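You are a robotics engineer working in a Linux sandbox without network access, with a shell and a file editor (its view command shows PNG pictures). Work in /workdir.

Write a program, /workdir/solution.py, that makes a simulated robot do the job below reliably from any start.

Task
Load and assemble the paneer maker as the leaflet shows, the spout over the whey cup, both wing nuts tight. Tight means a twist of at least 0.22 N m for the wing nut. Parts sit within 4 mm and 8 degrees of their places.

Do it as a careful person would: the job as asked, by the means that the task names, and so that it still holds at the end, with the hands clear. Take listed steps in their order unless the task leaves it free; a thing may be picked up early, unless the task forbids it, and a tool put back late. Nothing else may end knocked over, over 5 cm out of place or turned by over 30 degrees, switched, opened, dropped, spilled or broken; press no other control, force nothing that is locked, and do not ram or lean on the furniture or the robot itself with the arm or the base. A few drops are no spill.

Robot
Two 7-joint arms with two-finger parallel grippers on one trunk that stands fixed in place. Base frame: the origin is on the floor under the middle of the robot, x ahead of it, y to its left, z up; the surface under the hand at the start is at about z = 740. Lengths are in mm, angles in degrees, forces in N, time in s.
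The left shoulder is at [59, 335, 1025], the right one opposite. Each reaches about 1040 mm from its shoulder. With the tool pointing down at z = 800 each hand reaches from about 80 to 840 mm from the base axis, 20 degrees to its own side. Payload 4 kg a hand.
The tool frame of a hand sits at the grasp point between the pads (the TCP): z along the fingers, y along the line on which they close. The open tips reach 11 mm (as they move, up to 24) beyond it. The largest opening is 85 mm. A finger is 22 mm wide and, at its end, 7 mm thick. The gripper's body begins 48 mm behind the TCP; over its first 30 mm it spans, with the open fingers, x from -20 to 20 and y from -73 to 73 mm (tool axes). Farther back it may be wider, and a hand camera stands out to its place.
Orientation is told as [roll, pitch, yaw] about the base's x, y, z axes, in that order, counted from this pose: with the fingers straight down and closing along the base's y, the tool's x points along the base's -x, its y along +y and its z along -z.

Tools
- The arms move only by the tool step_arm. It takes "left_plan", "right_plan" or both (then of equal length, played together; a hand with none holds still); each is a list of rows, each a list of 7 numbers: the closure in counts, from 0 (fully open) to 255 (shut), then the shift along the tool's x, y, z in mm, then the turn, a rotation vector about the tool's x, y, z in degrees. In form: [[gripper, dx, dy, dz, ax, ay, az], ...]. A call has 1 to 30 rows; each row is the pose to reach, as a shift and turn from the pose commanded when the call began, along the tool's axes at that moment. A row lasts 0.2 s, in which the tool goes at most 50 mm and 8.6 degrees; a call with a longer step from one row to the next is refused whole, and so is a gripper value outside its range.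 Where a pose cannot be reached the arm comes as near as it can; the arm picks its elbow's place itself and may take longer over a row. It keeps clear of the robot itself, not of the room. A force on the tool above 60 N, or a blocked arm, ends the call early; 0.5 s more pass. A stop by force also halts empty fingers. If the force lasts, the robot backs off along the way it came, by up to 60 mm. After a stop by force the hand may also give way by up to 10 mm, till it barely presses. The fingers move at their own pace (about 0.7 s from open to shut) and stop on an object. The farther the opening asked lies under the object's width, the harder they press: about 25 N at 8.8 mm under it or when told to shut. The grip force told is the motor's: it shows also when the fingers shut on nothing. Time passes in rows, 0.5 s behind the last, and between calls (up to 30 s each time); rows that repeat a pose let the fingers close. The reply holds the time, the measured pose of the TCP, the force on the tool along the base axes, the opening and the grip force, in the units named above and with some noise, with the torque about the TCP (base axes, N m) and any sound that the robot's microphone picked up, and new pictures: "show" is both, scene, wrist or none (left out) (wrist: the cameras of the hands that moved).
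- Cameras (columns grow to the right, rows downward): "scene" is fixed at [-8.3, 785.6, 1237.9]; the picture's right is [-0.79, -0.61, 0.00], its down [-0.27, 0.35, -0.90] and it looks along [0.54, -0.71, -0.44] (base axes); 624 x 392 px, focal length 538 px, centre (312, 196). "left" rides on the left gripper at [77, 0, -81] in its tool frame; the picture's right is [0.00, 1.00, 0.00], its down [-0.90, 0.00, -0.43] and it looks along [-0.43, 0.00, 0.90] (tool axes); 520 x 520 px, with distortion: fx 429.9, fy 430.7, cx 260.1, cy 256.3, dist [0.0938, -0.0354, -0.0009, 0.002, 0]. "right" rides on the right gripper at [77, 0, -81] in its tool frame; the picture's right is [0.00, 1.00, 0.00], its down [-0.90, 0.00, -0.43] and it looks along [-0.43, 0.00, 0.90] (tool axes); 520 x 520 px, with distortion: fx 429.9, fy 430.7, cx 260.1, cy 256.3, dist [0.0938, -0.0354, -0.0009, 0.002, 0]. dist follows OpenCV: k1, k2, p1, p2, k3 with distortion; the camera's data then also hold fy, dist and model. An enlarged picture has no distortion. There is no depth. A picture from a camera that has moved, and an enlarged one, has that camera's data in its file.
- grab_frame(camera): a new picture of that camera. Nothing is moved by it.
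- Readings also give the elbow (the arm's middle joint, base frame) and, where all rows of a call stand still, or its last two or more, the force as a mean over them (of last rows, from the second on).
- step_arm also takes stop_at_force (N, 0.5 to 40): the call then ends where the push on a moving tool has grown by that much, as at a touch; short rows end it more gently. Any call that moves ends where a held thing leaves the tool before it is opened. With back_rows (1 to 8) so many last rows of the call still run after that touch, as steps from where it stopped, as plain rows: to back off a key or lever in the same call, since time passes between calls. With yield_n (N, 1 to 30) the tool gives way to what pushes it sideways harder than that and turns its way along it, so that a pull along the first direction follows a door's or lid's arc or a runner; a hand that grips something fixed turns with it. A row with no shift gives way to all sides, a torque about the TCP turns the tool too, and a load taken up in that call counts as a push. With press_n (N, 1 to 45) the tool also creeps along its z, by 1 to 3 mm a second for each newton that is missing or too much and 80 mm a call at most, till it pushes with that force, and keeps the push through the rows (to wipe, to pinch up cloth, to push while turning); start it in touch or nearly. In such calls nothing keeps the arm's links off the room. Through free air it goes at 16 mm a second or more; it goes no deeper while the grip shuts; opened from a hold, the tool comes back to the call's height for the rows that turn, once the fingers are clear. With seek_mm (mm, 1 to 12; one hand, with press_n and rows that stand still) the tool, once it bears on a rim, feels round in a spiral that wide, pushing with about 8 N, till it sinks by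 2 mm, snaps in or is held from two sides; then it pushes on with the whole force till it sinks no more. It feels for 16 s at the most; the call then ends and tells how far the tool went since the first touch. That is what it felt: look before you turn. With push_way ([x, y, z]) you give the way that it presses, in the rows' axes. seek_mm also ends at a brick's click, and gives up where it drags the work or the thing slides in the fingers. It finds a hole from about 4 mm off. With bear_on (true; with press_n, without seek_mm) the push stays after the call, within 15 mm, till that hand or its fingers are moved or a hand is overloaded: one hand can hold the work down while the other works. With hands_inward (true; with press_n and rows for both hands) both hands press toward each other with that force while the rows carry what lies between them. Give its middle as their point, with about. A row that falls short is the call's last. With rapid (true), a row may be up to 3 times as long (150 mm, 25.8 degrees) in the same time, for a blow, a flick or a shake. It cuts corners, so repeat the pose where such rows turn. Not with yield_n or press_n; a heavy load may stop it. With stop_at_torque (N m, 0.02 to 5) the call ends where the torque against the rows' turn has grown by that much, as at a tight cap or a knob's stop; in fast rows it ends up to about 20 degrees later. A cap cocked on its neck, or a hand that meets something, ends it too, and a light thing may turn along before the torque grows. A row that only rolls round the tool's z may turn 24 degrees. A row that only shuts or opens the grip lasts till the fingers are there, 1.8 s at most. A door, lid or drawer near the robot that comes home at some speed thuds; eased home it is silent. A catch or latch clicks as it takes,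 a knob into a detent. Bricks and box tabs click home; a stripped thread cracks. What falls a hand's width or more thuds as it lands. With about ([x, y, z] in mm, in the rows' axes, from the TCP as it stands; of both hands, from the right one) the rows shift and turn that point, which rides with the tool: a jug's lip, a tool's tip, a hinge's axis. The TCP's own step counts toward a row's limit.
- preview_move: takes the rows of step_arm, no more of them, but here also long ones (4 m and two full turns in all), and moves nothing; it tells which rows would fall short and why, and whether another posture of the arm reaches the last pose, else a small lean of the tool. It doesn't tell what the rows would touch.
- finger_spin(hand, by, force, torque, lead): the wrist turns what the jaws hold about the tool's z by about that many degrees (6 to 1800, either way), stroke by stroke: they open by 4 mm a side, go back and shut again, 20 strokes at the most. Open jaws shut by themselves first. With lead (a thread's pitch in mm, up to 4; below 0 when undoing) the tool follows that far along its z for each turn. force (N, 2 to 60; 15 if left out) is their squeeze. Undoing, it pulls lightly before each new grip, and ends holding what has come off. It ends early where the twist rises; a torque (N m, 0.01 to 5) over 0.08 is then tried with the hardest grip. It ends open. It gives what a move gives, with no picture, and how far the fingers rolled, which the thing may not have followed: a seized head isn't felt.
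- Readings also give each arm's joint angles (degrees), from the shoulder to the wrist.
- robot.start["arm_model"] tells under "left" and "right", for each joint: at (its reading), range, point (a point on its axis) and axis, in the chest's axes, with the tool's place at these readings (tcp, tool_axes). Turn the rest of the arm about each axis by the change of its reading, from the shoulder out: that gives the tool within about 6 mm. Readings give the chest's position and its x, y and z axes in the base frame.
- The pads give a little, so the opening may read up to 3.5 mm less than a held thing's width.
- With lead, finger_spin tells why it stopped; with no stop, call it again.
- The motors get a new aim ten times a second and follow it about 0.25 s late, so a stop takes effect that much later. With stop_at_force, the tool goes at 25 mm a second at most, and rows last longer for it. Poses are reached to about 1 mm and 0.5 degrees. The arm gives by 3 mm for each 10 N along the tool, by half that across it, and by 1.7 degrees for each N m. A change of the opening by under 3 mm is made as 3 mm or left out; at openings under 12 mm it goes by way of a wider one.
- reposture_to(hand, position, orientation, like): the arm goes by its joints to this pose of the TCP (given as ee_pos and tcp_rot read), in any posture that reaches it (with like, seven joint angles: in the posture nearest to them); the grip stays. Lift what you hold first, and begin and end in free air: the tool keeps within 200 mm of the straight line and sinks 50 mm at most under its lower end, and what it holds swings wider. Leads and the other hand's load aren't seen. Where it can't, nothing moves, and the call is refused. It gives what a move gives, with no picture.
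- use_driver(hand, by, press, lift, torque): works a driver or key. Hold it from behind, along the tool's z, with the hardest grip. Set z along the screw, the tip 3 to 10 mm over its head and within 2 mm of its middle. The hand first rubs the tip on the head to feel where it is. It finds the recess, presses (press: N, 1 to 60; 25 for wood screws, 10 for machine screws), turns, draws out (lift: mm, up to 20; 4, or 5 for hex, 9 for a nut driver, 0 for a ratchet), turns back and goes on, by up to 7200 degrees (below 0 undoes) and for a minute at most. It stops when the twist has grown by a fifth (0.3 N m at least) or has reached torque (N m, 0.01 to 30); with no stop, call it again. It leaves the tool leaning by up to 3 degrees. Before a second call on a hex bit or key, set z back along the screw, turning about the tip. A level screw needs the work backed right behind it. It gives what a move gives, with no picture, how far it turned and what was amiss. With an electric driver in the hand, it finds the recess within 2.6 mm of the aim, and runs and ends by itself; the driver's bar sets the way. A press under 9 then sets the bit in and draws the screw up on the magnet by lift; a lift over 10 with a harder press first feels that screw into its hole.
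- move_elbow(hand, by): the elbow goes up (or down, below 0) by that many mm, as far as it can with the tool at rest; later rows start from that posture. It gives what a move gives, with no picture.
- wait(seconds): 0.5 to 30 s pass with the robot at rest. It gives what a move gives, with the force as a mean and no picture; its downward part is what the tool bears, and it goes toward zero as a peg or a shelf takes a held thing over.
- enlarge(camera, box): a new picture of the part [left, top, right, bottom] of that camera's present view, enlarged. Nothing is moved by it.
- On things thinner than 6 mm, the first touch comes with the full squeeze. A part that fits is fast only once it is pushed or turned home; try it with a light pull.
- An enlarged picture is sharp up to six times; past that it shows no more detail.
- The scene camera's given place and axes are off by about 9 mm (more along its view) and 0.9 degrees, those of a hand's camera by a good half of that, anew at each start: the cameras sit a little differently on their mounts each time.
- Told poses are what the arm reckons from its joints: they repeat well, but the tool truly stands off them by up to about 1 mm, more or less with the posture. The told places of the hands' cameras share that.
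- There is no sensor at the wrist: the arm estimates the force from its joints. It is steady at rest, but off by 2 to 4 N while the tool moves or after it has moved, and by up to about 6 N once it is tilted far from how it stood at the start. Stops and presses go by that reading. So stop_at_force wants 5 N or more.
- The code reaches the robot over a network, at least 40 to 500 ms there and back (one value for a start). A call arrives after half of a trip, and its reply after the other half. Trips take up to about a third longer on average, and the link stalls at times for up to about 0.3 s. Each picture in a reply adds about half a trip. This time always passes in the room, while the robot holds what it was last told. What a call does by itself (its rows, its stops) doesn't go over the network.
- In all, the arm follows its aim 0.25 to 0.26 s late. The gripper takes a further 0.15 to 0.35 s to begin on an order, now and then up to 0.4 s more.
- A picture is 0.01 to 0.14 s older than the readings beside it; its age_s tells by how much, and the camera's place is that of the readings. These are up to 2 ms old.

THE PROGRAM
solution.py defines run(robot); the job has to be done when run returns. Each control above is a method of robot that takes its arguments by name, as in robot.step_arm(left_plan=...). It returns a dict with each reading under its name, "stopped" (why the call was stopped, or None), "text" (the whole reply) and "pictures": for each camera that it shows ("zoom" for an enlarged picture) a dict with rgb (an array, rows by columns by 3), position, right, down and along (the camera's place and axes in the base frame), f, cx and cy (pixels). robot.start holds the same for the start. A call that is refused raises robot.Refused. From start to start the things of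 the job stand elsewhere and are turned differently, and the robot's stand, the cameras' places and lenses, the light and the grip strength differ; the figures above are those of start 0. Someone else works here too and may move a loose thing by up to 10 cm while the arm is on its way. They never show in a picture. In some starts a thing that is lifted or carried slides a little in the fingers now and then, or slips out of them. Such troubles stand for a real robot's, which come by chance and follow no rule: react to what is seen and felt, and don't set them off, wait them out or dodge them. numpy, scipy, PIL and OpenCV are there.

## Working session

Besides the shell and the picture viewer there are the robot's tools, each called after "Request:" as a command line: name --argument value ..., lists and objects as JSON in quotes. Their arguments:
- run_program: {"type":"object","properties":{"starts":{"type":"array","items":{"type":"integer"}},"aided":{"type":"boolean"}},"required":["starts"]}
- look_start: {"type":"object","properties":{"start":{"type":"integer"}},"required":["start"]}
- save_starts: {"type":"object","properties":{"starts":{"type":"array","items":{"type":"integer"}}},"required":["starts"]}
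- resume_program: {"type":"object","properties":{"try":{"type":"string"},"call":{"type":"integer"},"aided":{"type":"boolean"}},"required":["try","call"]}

Start 0 reads:
t: 0.0
left_ee_pos: [429.9, 161.5, 1085.9]
left_tcp_rot: [0.0, 0.1, -0.1]
left_wrist_force: [0.0, 0.0, 0.0]
left_ft_torque: [0.0, 0.0, 0.0]
left_gripper_width: 85.2
left_gripper_force: 0.1
left_joint angles: [-8.9, 18.5, -46.6, 83.0, 13.3, 84.3, 142.5]
left_elbow: [186.0, 357.1, 1424.9]
right_ee_pos: [428.4, -167.5, 1055.8]
right_tcp_rot: [0.0, 0.0, 0.0]
right_wrist_force: [0.0, 0.0, 0.0]
right_ft_torque: [0.0, 0.0, 0.0]
right_gripper_width: 85.2
right_gripper_force: 0.1
right_joint angles: [-9.4, 18.4, -45.2, 88.4, 13.2, 78.6, 143.1]
right_elbow: [186.2, -358.0, 1426.1]
chest position: [-0.0, 0.1, 1024.8]
chest axes: [[1.0, 0.0004, 0.0], [-0.0004, 1.0, 0.0], [0.0, 0.0, 1.0]]
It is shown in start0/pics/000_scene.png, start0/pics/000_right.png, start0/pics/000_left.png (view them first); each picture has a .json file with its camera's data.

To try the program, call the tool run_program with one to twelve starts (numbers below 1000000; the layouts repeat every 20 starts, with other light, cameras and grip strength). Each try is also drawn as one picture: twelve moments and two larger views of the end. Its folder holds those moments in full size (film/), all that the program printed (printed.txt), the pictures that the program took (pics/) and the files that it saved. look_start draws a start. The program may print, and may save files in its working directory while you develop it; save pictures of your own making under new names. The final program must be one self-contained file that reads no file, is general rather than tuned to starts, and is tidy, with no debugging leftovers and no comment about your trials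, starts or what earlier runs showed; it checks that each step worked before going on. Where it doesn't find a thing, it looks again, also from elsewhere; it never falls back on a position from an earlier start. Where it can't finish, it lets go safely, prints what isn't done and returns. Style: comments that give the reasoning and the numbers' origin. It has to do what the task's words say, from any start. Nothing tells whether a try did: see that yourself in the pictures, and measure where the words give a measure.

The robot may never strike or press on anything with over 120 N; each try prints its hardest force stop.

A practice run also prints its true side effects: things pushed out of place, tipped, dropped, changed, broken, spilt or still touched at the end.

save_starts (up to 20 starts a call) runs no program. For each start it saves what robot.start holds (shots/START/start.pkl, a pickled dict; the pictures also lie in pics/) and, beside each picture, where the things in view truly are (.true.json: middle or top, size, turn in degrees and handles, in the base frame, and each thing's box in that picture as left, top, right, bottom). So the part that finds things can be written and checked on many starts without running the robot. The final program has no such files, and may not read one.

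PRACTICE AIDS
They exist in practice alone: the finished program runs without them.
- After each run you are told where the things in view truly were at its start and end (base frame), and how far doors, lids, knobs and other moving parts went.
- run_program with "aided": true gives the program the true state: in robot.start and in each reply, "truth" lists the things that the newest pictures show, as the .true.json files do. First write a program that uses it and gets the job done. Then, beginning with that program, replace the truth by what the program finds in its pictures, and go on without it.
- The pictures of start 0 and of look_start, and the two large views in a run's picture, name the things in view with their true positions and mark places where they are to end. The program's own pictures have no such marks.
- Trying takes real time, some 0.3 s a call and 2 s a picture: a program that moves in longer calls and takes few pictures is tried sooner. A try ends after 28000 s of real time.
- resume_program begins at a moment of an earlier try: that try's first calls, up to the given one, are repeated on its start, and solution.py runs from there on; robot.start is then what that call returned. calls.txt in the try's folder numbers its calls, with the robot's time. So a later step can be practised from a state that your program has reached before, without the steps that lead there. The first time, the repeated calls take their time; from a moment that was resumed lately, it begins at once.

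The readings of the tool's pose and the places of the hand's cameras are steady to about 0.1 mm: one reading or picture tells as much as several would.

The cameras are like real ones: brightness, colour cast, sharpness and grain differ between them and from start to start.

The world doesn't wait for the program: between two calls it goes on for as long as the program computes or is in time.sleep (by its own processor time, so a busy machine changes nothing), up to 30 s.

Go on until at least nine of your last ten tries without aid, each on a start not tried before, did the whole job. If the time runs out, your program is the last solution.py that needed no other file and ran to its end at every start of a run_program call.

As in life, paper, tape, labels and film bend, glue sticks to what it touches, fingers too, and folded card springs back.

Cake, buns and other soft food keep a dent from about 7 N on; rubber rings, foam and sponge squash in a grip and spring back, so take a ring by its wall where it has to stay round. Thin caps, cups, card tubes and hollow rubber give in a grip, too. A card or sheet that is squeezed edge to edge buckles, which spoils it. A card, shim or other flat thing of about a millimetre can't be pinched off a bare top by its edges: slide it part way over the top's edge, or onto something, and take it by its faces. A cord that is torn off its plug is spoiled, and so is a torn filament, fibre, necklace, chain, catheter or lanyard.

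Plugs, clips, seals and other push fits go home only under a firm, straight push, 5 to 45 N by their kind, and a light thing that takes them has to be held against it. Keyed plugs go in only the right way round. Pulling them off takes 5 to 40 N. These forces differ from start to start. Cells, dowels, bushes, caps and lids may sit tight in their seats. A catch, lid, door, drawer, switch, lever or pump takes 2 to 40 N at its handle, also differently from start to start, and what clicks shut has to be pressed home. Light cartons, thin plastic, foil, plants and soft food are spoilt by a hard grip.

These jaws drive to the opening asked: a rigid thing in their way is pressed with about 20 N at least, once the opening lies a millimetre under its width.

```bash
cd /workdir; ls -laR . | head -50; cat start0/pics/*.json
```

```text
.:
total 16
drwxr-xr-x  4 agent agent 4096 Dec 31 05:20 .
drwxr-xr-x 22 root  root  4096 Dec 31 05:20 ..
drwxr-xr-x  2 agent agent 4096 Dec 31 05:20 pics
drwxr-xr-x  3 agent agent 4096 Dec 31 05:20 start0

./pics:
total 8
drwxr-xr-x 2 agent agent 4096 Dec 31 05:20 .
drwxr-xr-x 4 agent agent 4096 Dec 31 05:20 ..

./start0:
total 12
drwxr-xr-x 3 agent agent 4096 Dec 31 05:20 .
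drwxr-xr-x 4 agent agent 4096 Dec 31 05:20 ..
drwxr-xr-x 2 agent agent 4096 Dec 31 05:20 pics

./start0/pics:
total 1132
drwxr-xr-x 2 agent agent   4096 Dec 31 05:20 .
drwxr-xr-x 3 agent agent   4096 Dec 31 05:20 ..
-rw-r--r-- 1 agent agent    272 Jan  1  1970 000_left.json
-rw-r--r-- 1 agent agent 394721 Jan  1  1970 000_left.png
-rw-r--r-- 1 agent agent    274 Jan  1  1970 000_right.json
-rw-r--r-- 1 agent agent 323643 Jan  1  1970 000_right.png
-rw-r--r-- 1 agent agent    194 Jan  1  1970 000_scene.json
-rw-r--r-- 1 agent agent 412010 Jan  1  1970 000_scene.png
{"position": [353.3, 162.4, 1167.9], "right": [0.0013, 1.0, -0.0016], "down": [0.9029, -0.0004, 0.4299], "along": [0.4299, -0.002, -0.9029], "f": 429.9, "cx": 260.1, "cy": 256.3, "fy": 430.7, "dist": [0.0938, -0.0354, -0.0009, 0.002, 0], "model": "radial", "age_s": 0.037}{"position": [352.4, -167.0, 1136.3], "right": [-0.0005, 1.0, -0.0017], "down": [0.9022, 0.0012, 0.4314], "along": [0.4314, -0.0013, -0.9022], "f": 429.9, "cx": 260.1, "cy": 256.3, "fy": 430.7, "dist": [0.0938, -0.0354, -0.0009, 0.002, 0], "model": "radial", "age_s": 0.025}{"position": [-8.3, 785.6, 1237.9], "right": [-0.7946, -0.6071, 0.0], "down": [-0.27, 0.3535, -0.8956], "along": [0.5437, -0.7117, -0.4448], "f": 538.5, "cx": 312.0, "cy": 196.0, "age_s": 0.054}
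```

View /workdir/start0/pics/000_scene.png

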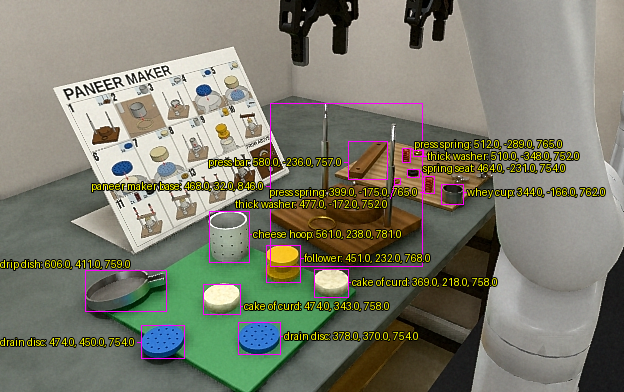

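View /workdir/start0/pics/000_right.png

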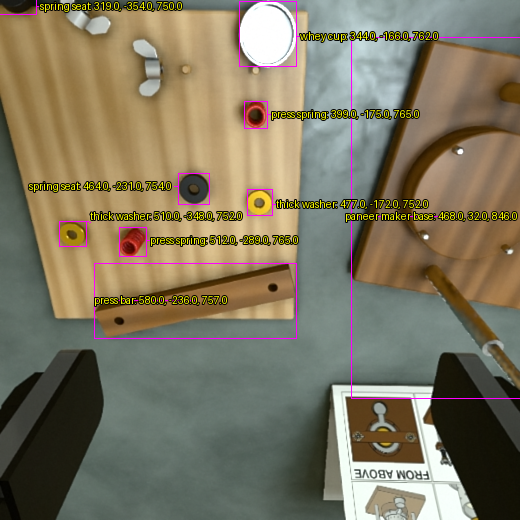

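View /workdir/start0/pics/000_left.png

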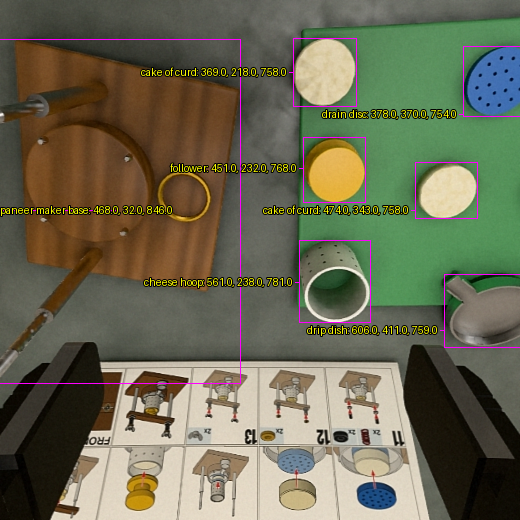

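Request:
save_starts --starts '[0,1,2,3,4,5,6,7,8,9,10,11,12,13,14,15,16,17,18,19]'

```text
shots/0: start.pkl, pics/000_scene.true.json, pics/000_right.true.json, pics/000_left.true.json
shots/1: start.pkl, pics/000_scene.true.json, pics/000_right.true.json, pics/000_left.true.json
shots/2: start.pkl, pics/000_scene.true.json, pics/000_right.true.json, pics/000_left.true.json
shots/3: start.pkl, pics/000_scene.true.json, pics/000_right.true.json, pics/000_left.true.json
shots/4: start.pkl, pics/000_scene.true.json, pics/000_right.true.json, pics/000_left.true.json
shots/5: start.pkl, pics/000_scene.true.json, pics/000_right.true.json, pics/000_left.true.json
shots/6: start.pkl, pics/000_scene.true.json, pics/000_right.true.json, pics/000_left.true.json
shots/7: start.pkl, pics/000_scene.true.json, pics/000_right.true.json, pics/000_left.true.json
shots/8: start.pkl, pics/000_scene.true.json, pics/000_right.true.json, pics/000_left.true.json
shots/9: start.pkl, pics/000_scene.true.json, pics/000_right.true.json, pics/000_left.true.json
shots/10: start.pkl, pics/000_scene.true.json, pics/000_right.true.json, pics/000_left.true.json
shots/11: start.pkl, pics/000_scene.true.json, pics/000_right.true.json, pics/000_left.true.json
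shots/12: start.pkl, pics/000_scene.true.json, pics/000_right.true.json, pics/000_left.true.json
shots/13: start.pkl, pics/000_scene.true.json, pics/000_right.true.json, pics/000_left.true.json
shots/14: start.pkl, pics/000_scene.true.json, pics/000_right.true.json, pics/000_left.true.json
shots/15: start.pkl, pics/000_scene.true.json, pics/000_right.true.json, pics/000_left.true.json
shots/16: start.pkl, pics/000_scene.true.json, pics/000_right.true.json, pics/000_left.true.json
shots/17: start.pkl, pics/000_scene.true.json, pics/000_right.true.json, pics/000_left.true.json
shots/18: start.pkl, pics/000_scene.true.json, pics/000_right.true.json, pics/000_left.true.json
shots/19: start.pkl, pics/000_scene.true.json, pics/000_right.true.json, pics/000_left.true.json
```

```bash
cd /workdir; nproc; free -g; python3 -V; python3 -c "import cv2,scipy,numpy;print(cv2.__version__,scipy.__version__,numpy.__version__)"; pip list 2>/dev/null; ls -R shots | head -30
```

```text
2
               total        used        free      shared  buff/cache   available
Mem:               3           0           3           0           0           3
Swap:              0           0           0
Python 3.13.15
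4.12.0 1.16.1 2.3.5
shots:
0
1
10
11
12
13
14
15
16
17
18
19
2
3
4
5
6
7
8
9

shots/0:
pics
start.pkl

shots/0/pics:
000_left.json
000_left.png
000_left.true.json
```

```bash
cd /workdir; for c in scene right left; do echo $c; python3 -c "
import json
d=json.load(open('shots/0/pics/000_$c.true.json'))
for x in (d if isinstance(d,list) else d.items()): print(x)
"; done; python3 -c "
import pickle
d=pickle.load(open('shots/0/start.pkl','rb'))
for k,v in d.items():
    if k=='pictures':
        for c,p in v.items(): print(c,{a:(b if a!='rgb' else b.shape) for a,b in p.items()})
    else: print(k,':',v)
"
```

```text
scene
('time_s', 0.0)
('things', [{'name': 'paneer maker base', 'centre': [468.0, 32.0, 846.0], 'size': [210.0, 190.0, 212.0], 'yaw': 169.0, 'tilt': 0, 'foot_top_z': [740.0, 952.0], 'box': [270, 103, 422, 266]}, {'name': 'drip dish', 'centre': [606.0, 411.0, 759.0], 'size': [92.0, 114.0, 16.0], 'yaw': -40.0, 'tilt': 12, 'foot_top_z': [736.0, 781.0], 'box': [85, 270, 166, 311]}, {'name': 'whey cup', 'centre': [344.0, -166.0, 762.0], 'size': [41.0, 41.0, 25.0], 'yaw': 71.0, 'tilt': 0, 'foot_top_z': [750.0, 775.0], 'box': [441, 184, 463, 204]}, {'name': 'drain disc', 'centre': [378.0, 370.0, 754.0], 'size': [54.0, 54.0, 8.0], 'yaw': 103.0, 'tilt': 0, 'foot_top_z': [750.0, 758.0], 'box': [238, 322, 280, 354]}, {'name': 'cake of curd', 'centre': [474.0, 343.0, 758.0], 'size': [52.0, 52.0, 16.0], 'yaw': -72.0, 'tilt': 0, 'foot_top_z': [750.0, 766.0], 'box': [203, 284, 240, 314]}, {'name': 'drain disc', 'centre': [474.0, 450.0, 754.0], 'size': [54.0, 54.0, 8.0], 'yaw': -84.0, 'tilt': 0, 'foot_top_z': [750.0, 758.0], 'box': [141, 325, 184, 358]}, {'name': 'cake of curd', 'centre': [369.0, 218.0, 758.0], 'size': [52.0, 52.0, 16.0], 'yaw': 9.0, 'tilt': 0, 'foot_top_z':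 [750.0, 766.0], 'box': [314, 269, 348, 297]}, {'name': 'cheese hoop', 'centre': [561.0, 238.0, 781.0], 'size': [62.0, 62.0, 62.0], 'yaw': 23.0, 'tilt': 0, 'foot_top_z': [750.0, 812.0], 'box': [209, 211, 249, 262]}, {'name': 'follower', 'centre': [451.0, 232.0, 768.0], 'size': [54.0, 54.0, 36.0], 'yaw': 13.0, 'tilt': 0, 'foot_top_z': [750.0, 786.0], 'box': [266, 245, 300, 282]}, {'name': 'press bar', 'centre': [580.0, -236.0, 757.0], 'size': [200.0, 32.0, 14.0], 'yaw': -76.0, 'tilt': 0, 'foot_top_z': [750.0, 764.0], 'box': [348, 141, 387, 179]}, {'name': 'spring seat', 'centre': [319.0, -354.0, 750.0], 'size': [26.0, 26.0, 8.0], 'yaw': 89.0, 'tilt': 31, 'foot_top_z': [740.0, 760.0]}, {'name': 'press spring', 'centre': [399.0, -175.0, 765.0], 'size': [18.0, 18.0, 30.0], 'yaw': 130.0, 'tilt': 0, 'foot_top_z': [750.0, 780.0], 'box': [424, 176, 434, 193]}, {'name': 'thick washer', 'centre': [477.0, -172.0, 752.0], 'size': [23.0, 23.0, 5.0], 'yaw': 149.0, 'tilt': 0, 'foot_top_z': [750.0, 755.0], 'box': [394, 178, 400, 184]}, {'name': 'spring seat', 'centre': [464.0, -231.0, 754.0], 'size': [26.0, 26.0, 8.0], 'yaw': -19.0, 'tilt': 0, 'foot_top_z': [750.0, 758.0], 'box': [407, 169, 419, 177]}, {'name': 'press spring', 'centre': [512.0, -289.0, 765.0], 'size': [18.0, 18.0, 30.0], 'yaw': 164.0, 'tilt': 0, 'foot_top_z': [750.0, 780.0], 'box': [402, 148, 410, 162]}, {'name': 'thick washer', 'centre': [510.0, -348.0, 752.0], 'size': [23.0, 23.0, 5.0], 'yaw': -173.0, 'tilt': 0, 'foot_top_z': [750.0, 755.0], 'box': [413, 150, 423, 156]}])
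right
('time_s', 0.0)
('things', [{'name': 'paneer maker base', 'centre': [468.0, 32.0, 846.0], 'size': [210.0, 190.0, 212.0], 'yaw': 169.0, 'tilt': 0, 'foot_top_z': [740.0, 952.0], 'box': [351, 37, 530, 398]}, {'name': 'drip dish', 'centre': [606.0, 411.0, 759.0], 'size': [92.0, 114.0, 16.0], 'yaw': -40.0, 'tilt': 12, 'foot_top_z': [736.0, 781.0]}, {'name': 'whey cup', 'centre': [344.0, -166.0, 762.0], 'size': [41.0, 41.0, 25.0], 'yaw': 71.0, 'tilt': 0, 'foot_top_z': [750.0, 775.0], 'box': [239, 1, 296, 66]}, {'name': 'drain disc', 'centre': [378.0, 370.0, 754.0], 'size': [54.0, 54.0, 8.0], 'yaw': 103.0, 'tilt': 0, 'foot_top_z': [750.0, 758.0]}, {'name': 'cake of curd', 'centre': [474.0, 343.0, 758.0], 'size': [52.0, 52.0, 16.0], 'yaw': -72.0, 'tilt': 0, 'foot_top_z': [750.0, 766.0]}, {'name': 'drain disc', 'centre': [474.0, 450.0, 754.0], 'size': [54.0, 54.0, 8.0], 'yaw': -84.0, 'tilt': 0, 'foot_top_z': [750.0, 758.0]}, {'name': 'cake of curd', 'centre': [369.0, 218.0, 758.0], 'size': [52.0, 52.0, 16.0], 'yaw': 9.0, 'tilt': 0, 'foot_top_z': [750.0, 766.0]}, {'name': 'cheese hoop', 'centre': [561.0, 238.0, 781.0], 'size': [62.0, 62.0, 62.0], 'yaw': 23.0, 'tilt': 0, 'foot_top_z': [750.0, 812.0]}, {'name': 'follower', 'centre': [451.0, 232.0, 768.0], 'size': [54.0, 54.0, 36.0], 'yaw': 13.0, 'tilt': 0, 'foot_top_z': [750.0, 786.0]}, {'name': 'press bar', 'centre': [580.0, -236.0, 757.0], 'size': [200.0, 32.0, 14.0], 'yaw': -76.0, 'tilt': 0, 'foot_top_z': [750.0, 764.0], 'box': [94, 263, 296, 338]}, {'name': 'spring seat', 'centre': [319.0, -354.0, 750.0], 'size': [26.0, 26.0, 8.0], 'yaw': 89.0, 'tilt': 31, 'foot_top_z': [740.0, 760.0], 'box': [-7, -15, 36, 14]}, {'name': 'press spring', 'centre': [399.0, -175.0, 765.0], 'size': [18.0, 18.0, 30.0], 'yaw': 130.0, 'tilt': 0,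 'foot_top_z': [750.0, 780.0], 'box': [244, 101, 267, 128]}, {'name': 'thick washer', 'centre': [477.0, -172.0, 752.0], 'size': [23.0, 23.0, 5.0], 'yaw': 149.0, 'tilt': 0, 'foot_top_z': [750.0, 755.0], 'box': [247, 189, 272, 215]}, {'name': 'spring seat', 'centre': [464.0, -231.0, 754.0], 'size': [26.0, 26.0, 8.0], 'yaw': -19.0, 'tilt': 0, 'foot_top_z': [750.0, 758.0], 'box': [178, 173, 209, 204]}, {'name': 'press spring', 'centre': [512.0, -289.0, 765.0], 'size': [18.0, 18.0, 30.0], 'yaw': 164.0, 'tilt': 0, 'foot_top_z': [750.0, 780.0], 'box': [119, 227, 146, 256]}, {'name': 'thick washer', 'centre': [510.0, -348.0, 752.0], 'size': [23.0, 23.0, 5.0], 'yaw': -173.0, 'tilt': 0, 'foot_top_z': [750.0, 755.0], 'box': [59, 221, 86, 246]}])
left
('time_s', 0.0)
('things', [{'name': 'paneer maker base', 'centre': [468.0, 32.0, 846.0], 'size': [210.0, 190.0, 212.0], 'yaw': 169.0, 'tilt': 0, 'foot_top_z': [740.0, 952.0], 'box': [-8, 39, 240, 383]}, {'name': 'drip dish', 'centre': [606.0, 411.0, 759.0], 'size': [92.0, 114.0, 16.0], 'yaw': -40.0, 'tilt': 12, 'foot_top_z': [736.0, 781.0], 'box': [444, 274, 527, 347]}, {'name': 'whey cup', 'centre': [344.0, -166.0, 762.0], 'size': [41.0, 41.0, 25.0], 'yaw': 71.0, 'tilt': 0, 'foot_top_z': [750.0, 775.0]}, {'name': 'drain disc', 'centre': [378.0, 370.0, 754.0], 'size': [54.0, 54.0, 8.0], 'yaw': 103.0, 'tilt': 0, 'foot_top_z': [750.0, 758.0], 'box': [463, 46, 530, 116]}, {'name': 'cake of curd', 'centre': [474.0, 343.0, 758.0], 'size': [52.0, 52.0, 16.0], 'yaw': -72.0, 'tilt': 0, 'foot_top_z': [750.0, 766.0], 'box': [415, 162, 477, 218]}, {'name': 'drain disc', 'centre': [474.0, 450.0, 754.0], 'size': [54.0, 54.0, 8.0], 'yaw': -84.0, 'tilt': 0, 'foot_top_z': [750.0, 758.0]}, {'name': 'cake of curd', 'centre': [369.0, 218.0, 758.0], 'size':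 [52.0, 52.0, 16.0], 'yaw': 9.0, 'tilt': 0, 'foot_top_z': [750.0, 766.0], 'box': [293, 38, 356, 106]}, {'name': 'cheese hoop', 'centre': [561.0, 238.0, 781.0], 'size': [62.0, 62.0, 62.0], 'yaw': 23.0, 'tilt': 0, 'foot_top_z': [750.0, 812.0], 'box': [299, 240, 370, 322]}, {'name': 'follower', 'centre': [451.0, 232.0, 768.0], 'size': [54.0, 54.0, 36.0], 'yaw': 13.0, 'tilt': 0, 'foot_top_z': [750.0, 786.0], 'box': [303, 137, 365, 202]}, {'name': 'press bar', 'centre': [580.0, -236.0, 757.0], 'size': [200.0, 32.0, 14.0], 'yaw': -76.0, 'tilt': 0, 'foot_top_z': [750.0, 764.0]}, {'name': 'spring seat', 'centre': [319.0, -354.0, 750.0], 'size': [26.0, 26.0, 8.0], 'yaw': 89.0, 'tilt': 31, 'foot_top_z': [740.0, 760.0]}, {'name': 'press spring', 'centre': [399.0, -175.0, 765.0], 'size': [18.0, 18.0, 30.0], 'yaw': 130.0, 'tilt': 0, 'foot_top_z': [750.0, 780.0]}, {'name': 'thick washer', 'centre': [477.0, -172.0, 752.0], 'size': [23.0, 23.0, 5.0], 'yaw': 149.0, 'tilt': 0, 'foot_top_z': [750.0, 755.0]}, {'name': 'spring seat', 'centre': [464.0, -231.0, 754.0], 'size': [26.0, 26.0, 8.0], 'yaw': -19.0, 'tilt': 0, 'foot_top_z': [750.0, 758.0]}, {'name': 'press spring', 'centre': [512.0, -289.0, 765.0], 'size': [18.0, 18.0, 30.0], 'yaw': 164.0, 'tilt': 0, 'foot_top_z': [750.0, 780.0]}, {'name': 'thick washer', 'centre': [510.0, -348.0, 752.0], 'size': [23.0, 23.0, 5.0], 'yaw': -173.0, 'tilt': 0, 'foot_top_z': [750.0, 755.0]}])
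stopped : None
text : t: 0.0
left_ee_pos: [429.9, 161.5, 1085.9]
left_tcp_rot: [0.0, 0.1, -0.1]
left_wrist_force: [0.0, 0.0, 0.0]
left_ft_torque: [0.0, 0.0, 0.0]
left_gripper_width: 85.2
left_gripper_force: 0.1
left_joint angles: [-8.9, 18.5, -46.6, 83.0, 13.3, 84.3, 142.5]
left_elbow: [186.0, 357.1, 1424.9]
right_ee_pos: [428.4, -167.5, 1055.8]
right_tcp_rot: [0.0, 0.0, 0.0]
right_wrist_force: [0.0, 0.0, 0.0]
right_ft_torque: [0.0, 0.0, 0.0]
right_gripper_width: 85.2
right_gripper_force: 0.1
right_joint angles: [-9.4, 18.4, -45.2, 88.4, 13.2, 78.6, 143.1]
right_elbow: [186.2, -358.0, 1426.1]
chest position: [-0.0, 0.1, 1024.8]
chest axes: [[1.0, 0.0004, 0.0], [-0.0004, 1.0, 0.0], [0.0, 0.0, 1.0]]
t : 0.0
left_ee_pos : [429.9, 161.5, 1085.9]
left_tcp_rot : [0.0, 0.1, -0.1]
left_wrist_force : [0.0, 0.0, 0.0]
left_ft_torque : [0.0, 0.0, 0.0]
left_gripper_width : 85.2
left_gripper_force : 0.1
left_joint angles : [-8.9, 18.5, -46.6, 83.0, 13.3, 84.3, 142.5]
left_elbow : [186.0, 357.1, 1424.9]
right_ee_pos : [428.4, -167.5, 1055.8]
right_tcp_rot : [0.0, 0.0, 0.0]
right_wrist_force : [0.0, 0.0, 0.0]
right_ft_torque : [0.0, 0.0, 0.0]
right_gripper_width : 85.2
right_gripper_force : 0.1
right_joint angles : [-9.4, 18.4, -45.2, 88.4, 13.2, 78.6, 143.1]
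right_elbow : [186.2, -358.0, 1426.1]
chest position : [-0.0, 0.1, 1024.8]
chest axes : [[1.0, 0.0004, 0.0], [-0.0004, 1.0, 0.0], [0.0, 0.0, 1.0]]
scene {'position': array([  -8.3,  785.6, 1237.9]), 'right': array([-0.7946, -0.6071,  0.    ]), 'down': array([-0.27  ,  0.3535, -0.8956]), 'along': array([ 0.5437, -0.7117, -0.4448]), 'f': 538.5, 'cx': 312.0, 'cy': 196.0, 'age_s': 0.054, 'rgb': (392, 624, 3)}
right {'position': array([ 352.4, -167. , 1136.3]), 'right': array([-5.0e-04,  1.0e+00, -1.7e-03]), 'down': array([0.9022, 0.0012, 0.4314]), 'along': array([ 0.4314, -0.0013, -0.9022]), 'f': 429.9, 'cx': 260.1, 'cy': 256.3, 'fy': 430.7, 'dist': array([ 0.0938, -0.0354, -0.0009,  0.002 ,  0.    ]), 'model': 'radial', 'age_s': 0.025, 'rgb': (520, 520, 3)}
left {'position': array([ 353.3,  162.4, 1167.9]), 'right': array([ 0.0013,  1.    , -0.0016]), 'down': array([ 9.029e-01, -4.000e-04,  4.299e-01]), 'along': array([ 0.4299, -0.002 , -0.9029]), 'f': 429.9, 'cx': 260.1, 'cy': 256.3, 'fy': 430.7, 'dist': array([ 0.0938, -0.0354, -0.0009,  0.002 ,  0.    ]), 'model': 'radial', 'age_s': 0.037, 'rgb': (520, 520, 3)}
arm_model : {'left': {'at': [-8.88, 18.46, -46.56, 82.99, 13.34, 84.3, 142.55], 'range': [[-175.0, 175.0], [-126.0, 126.0], [-175.0, 175.0], [2.0, 145.0], [-175.0, 175.0], [-117.0, 117.0], [-175.0, 175.0]], 'point': [[60.0, 330.0, -128.4], [59.2, 335.3, 0.0], [124.0, 351.9, 199.6], [186.2, 357.2, 400.6], [347.0, 225.8, 381.1], [430.4, 161.5, 370.5], [430.1, 161.4, 203.0]], 'axis': [[0.0, 0.0, -1.0], [-0.1544, 0.988, 0.0], [0.3129, 0.0489, 0.9485], [0.5743, 0.7857, -0.2299], [0.789, -0.6061, -0.1004], [0.6092, 0.7931, -0.0004], [-0.0011, 0.0004, -1.0]], 'slides': [False, False, False, False, False, False, False], 'tcp': [430.0, 161.5, 61.0], 'tool_axes': [[-1.0, 0.0013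, 0.0011], [0.0013, 1.0, 0.0004], [-0.0011, 0.0004, -1.0]]}, 'right': {'at': [-9.4, 18.36, -45.16, 88.43, 13.18, 78.65, 143.13], 'range': [[-175.0, 175.0], [-126.0, 126.0], [-175.0, 175.0], [2.0, 145.0], [-175.0, 175.0], [-117.0, 117.0], [-175.0, 175.0]], 'point': [[60.0, -330.0, -128.4], [59.1, -335.3, 0.0], [123.5, -352.4, 199.7], [185.4, -358.1, 400.8], [345.3, -230.3, 361.3], [428.3, -167.8, 340.5], [428.3, -167.6, 173.1]], 'axis': [[0.0, 0.0, 1.0], [0.1633, 0.9866, 0.0], [-0.3108, 0.0515, -0.9491], [-0.5487, 0.8056, 0.2234], [-0.7843, -0.5886, 0.1961], [-0.6003, 0.7998, -0.0001], [-0.0007, -0.0004, 1.0]], 'slides': [False, False, False, False, False, False, False], 'tcp': [428.4, -167.6, 31.0], 'tool_axes': [[-1.0, -0.0003, -0.0007], [-0.0003, 1.0, 0.0004], [0.0007, 0.0004, -1.0]]}}
```

```bash
cd /workdir; mkdir -p tmp; python3 -c "
import cv2,numpy as np
for k in range(2):
  ims=[cv2.imread(f'shots/{i}/pics/000_scene.png') for i in range(10*k,10*k+10)]
  ims+= [np.zeros_like(ims[0])]*2
  cv2.imwrite(f'tmp/scenes{k}.png',np.vstack([np.hstack(ims[i*3:i*3+3]) for i in range(4)]))
"
```

```text
(no output)
```

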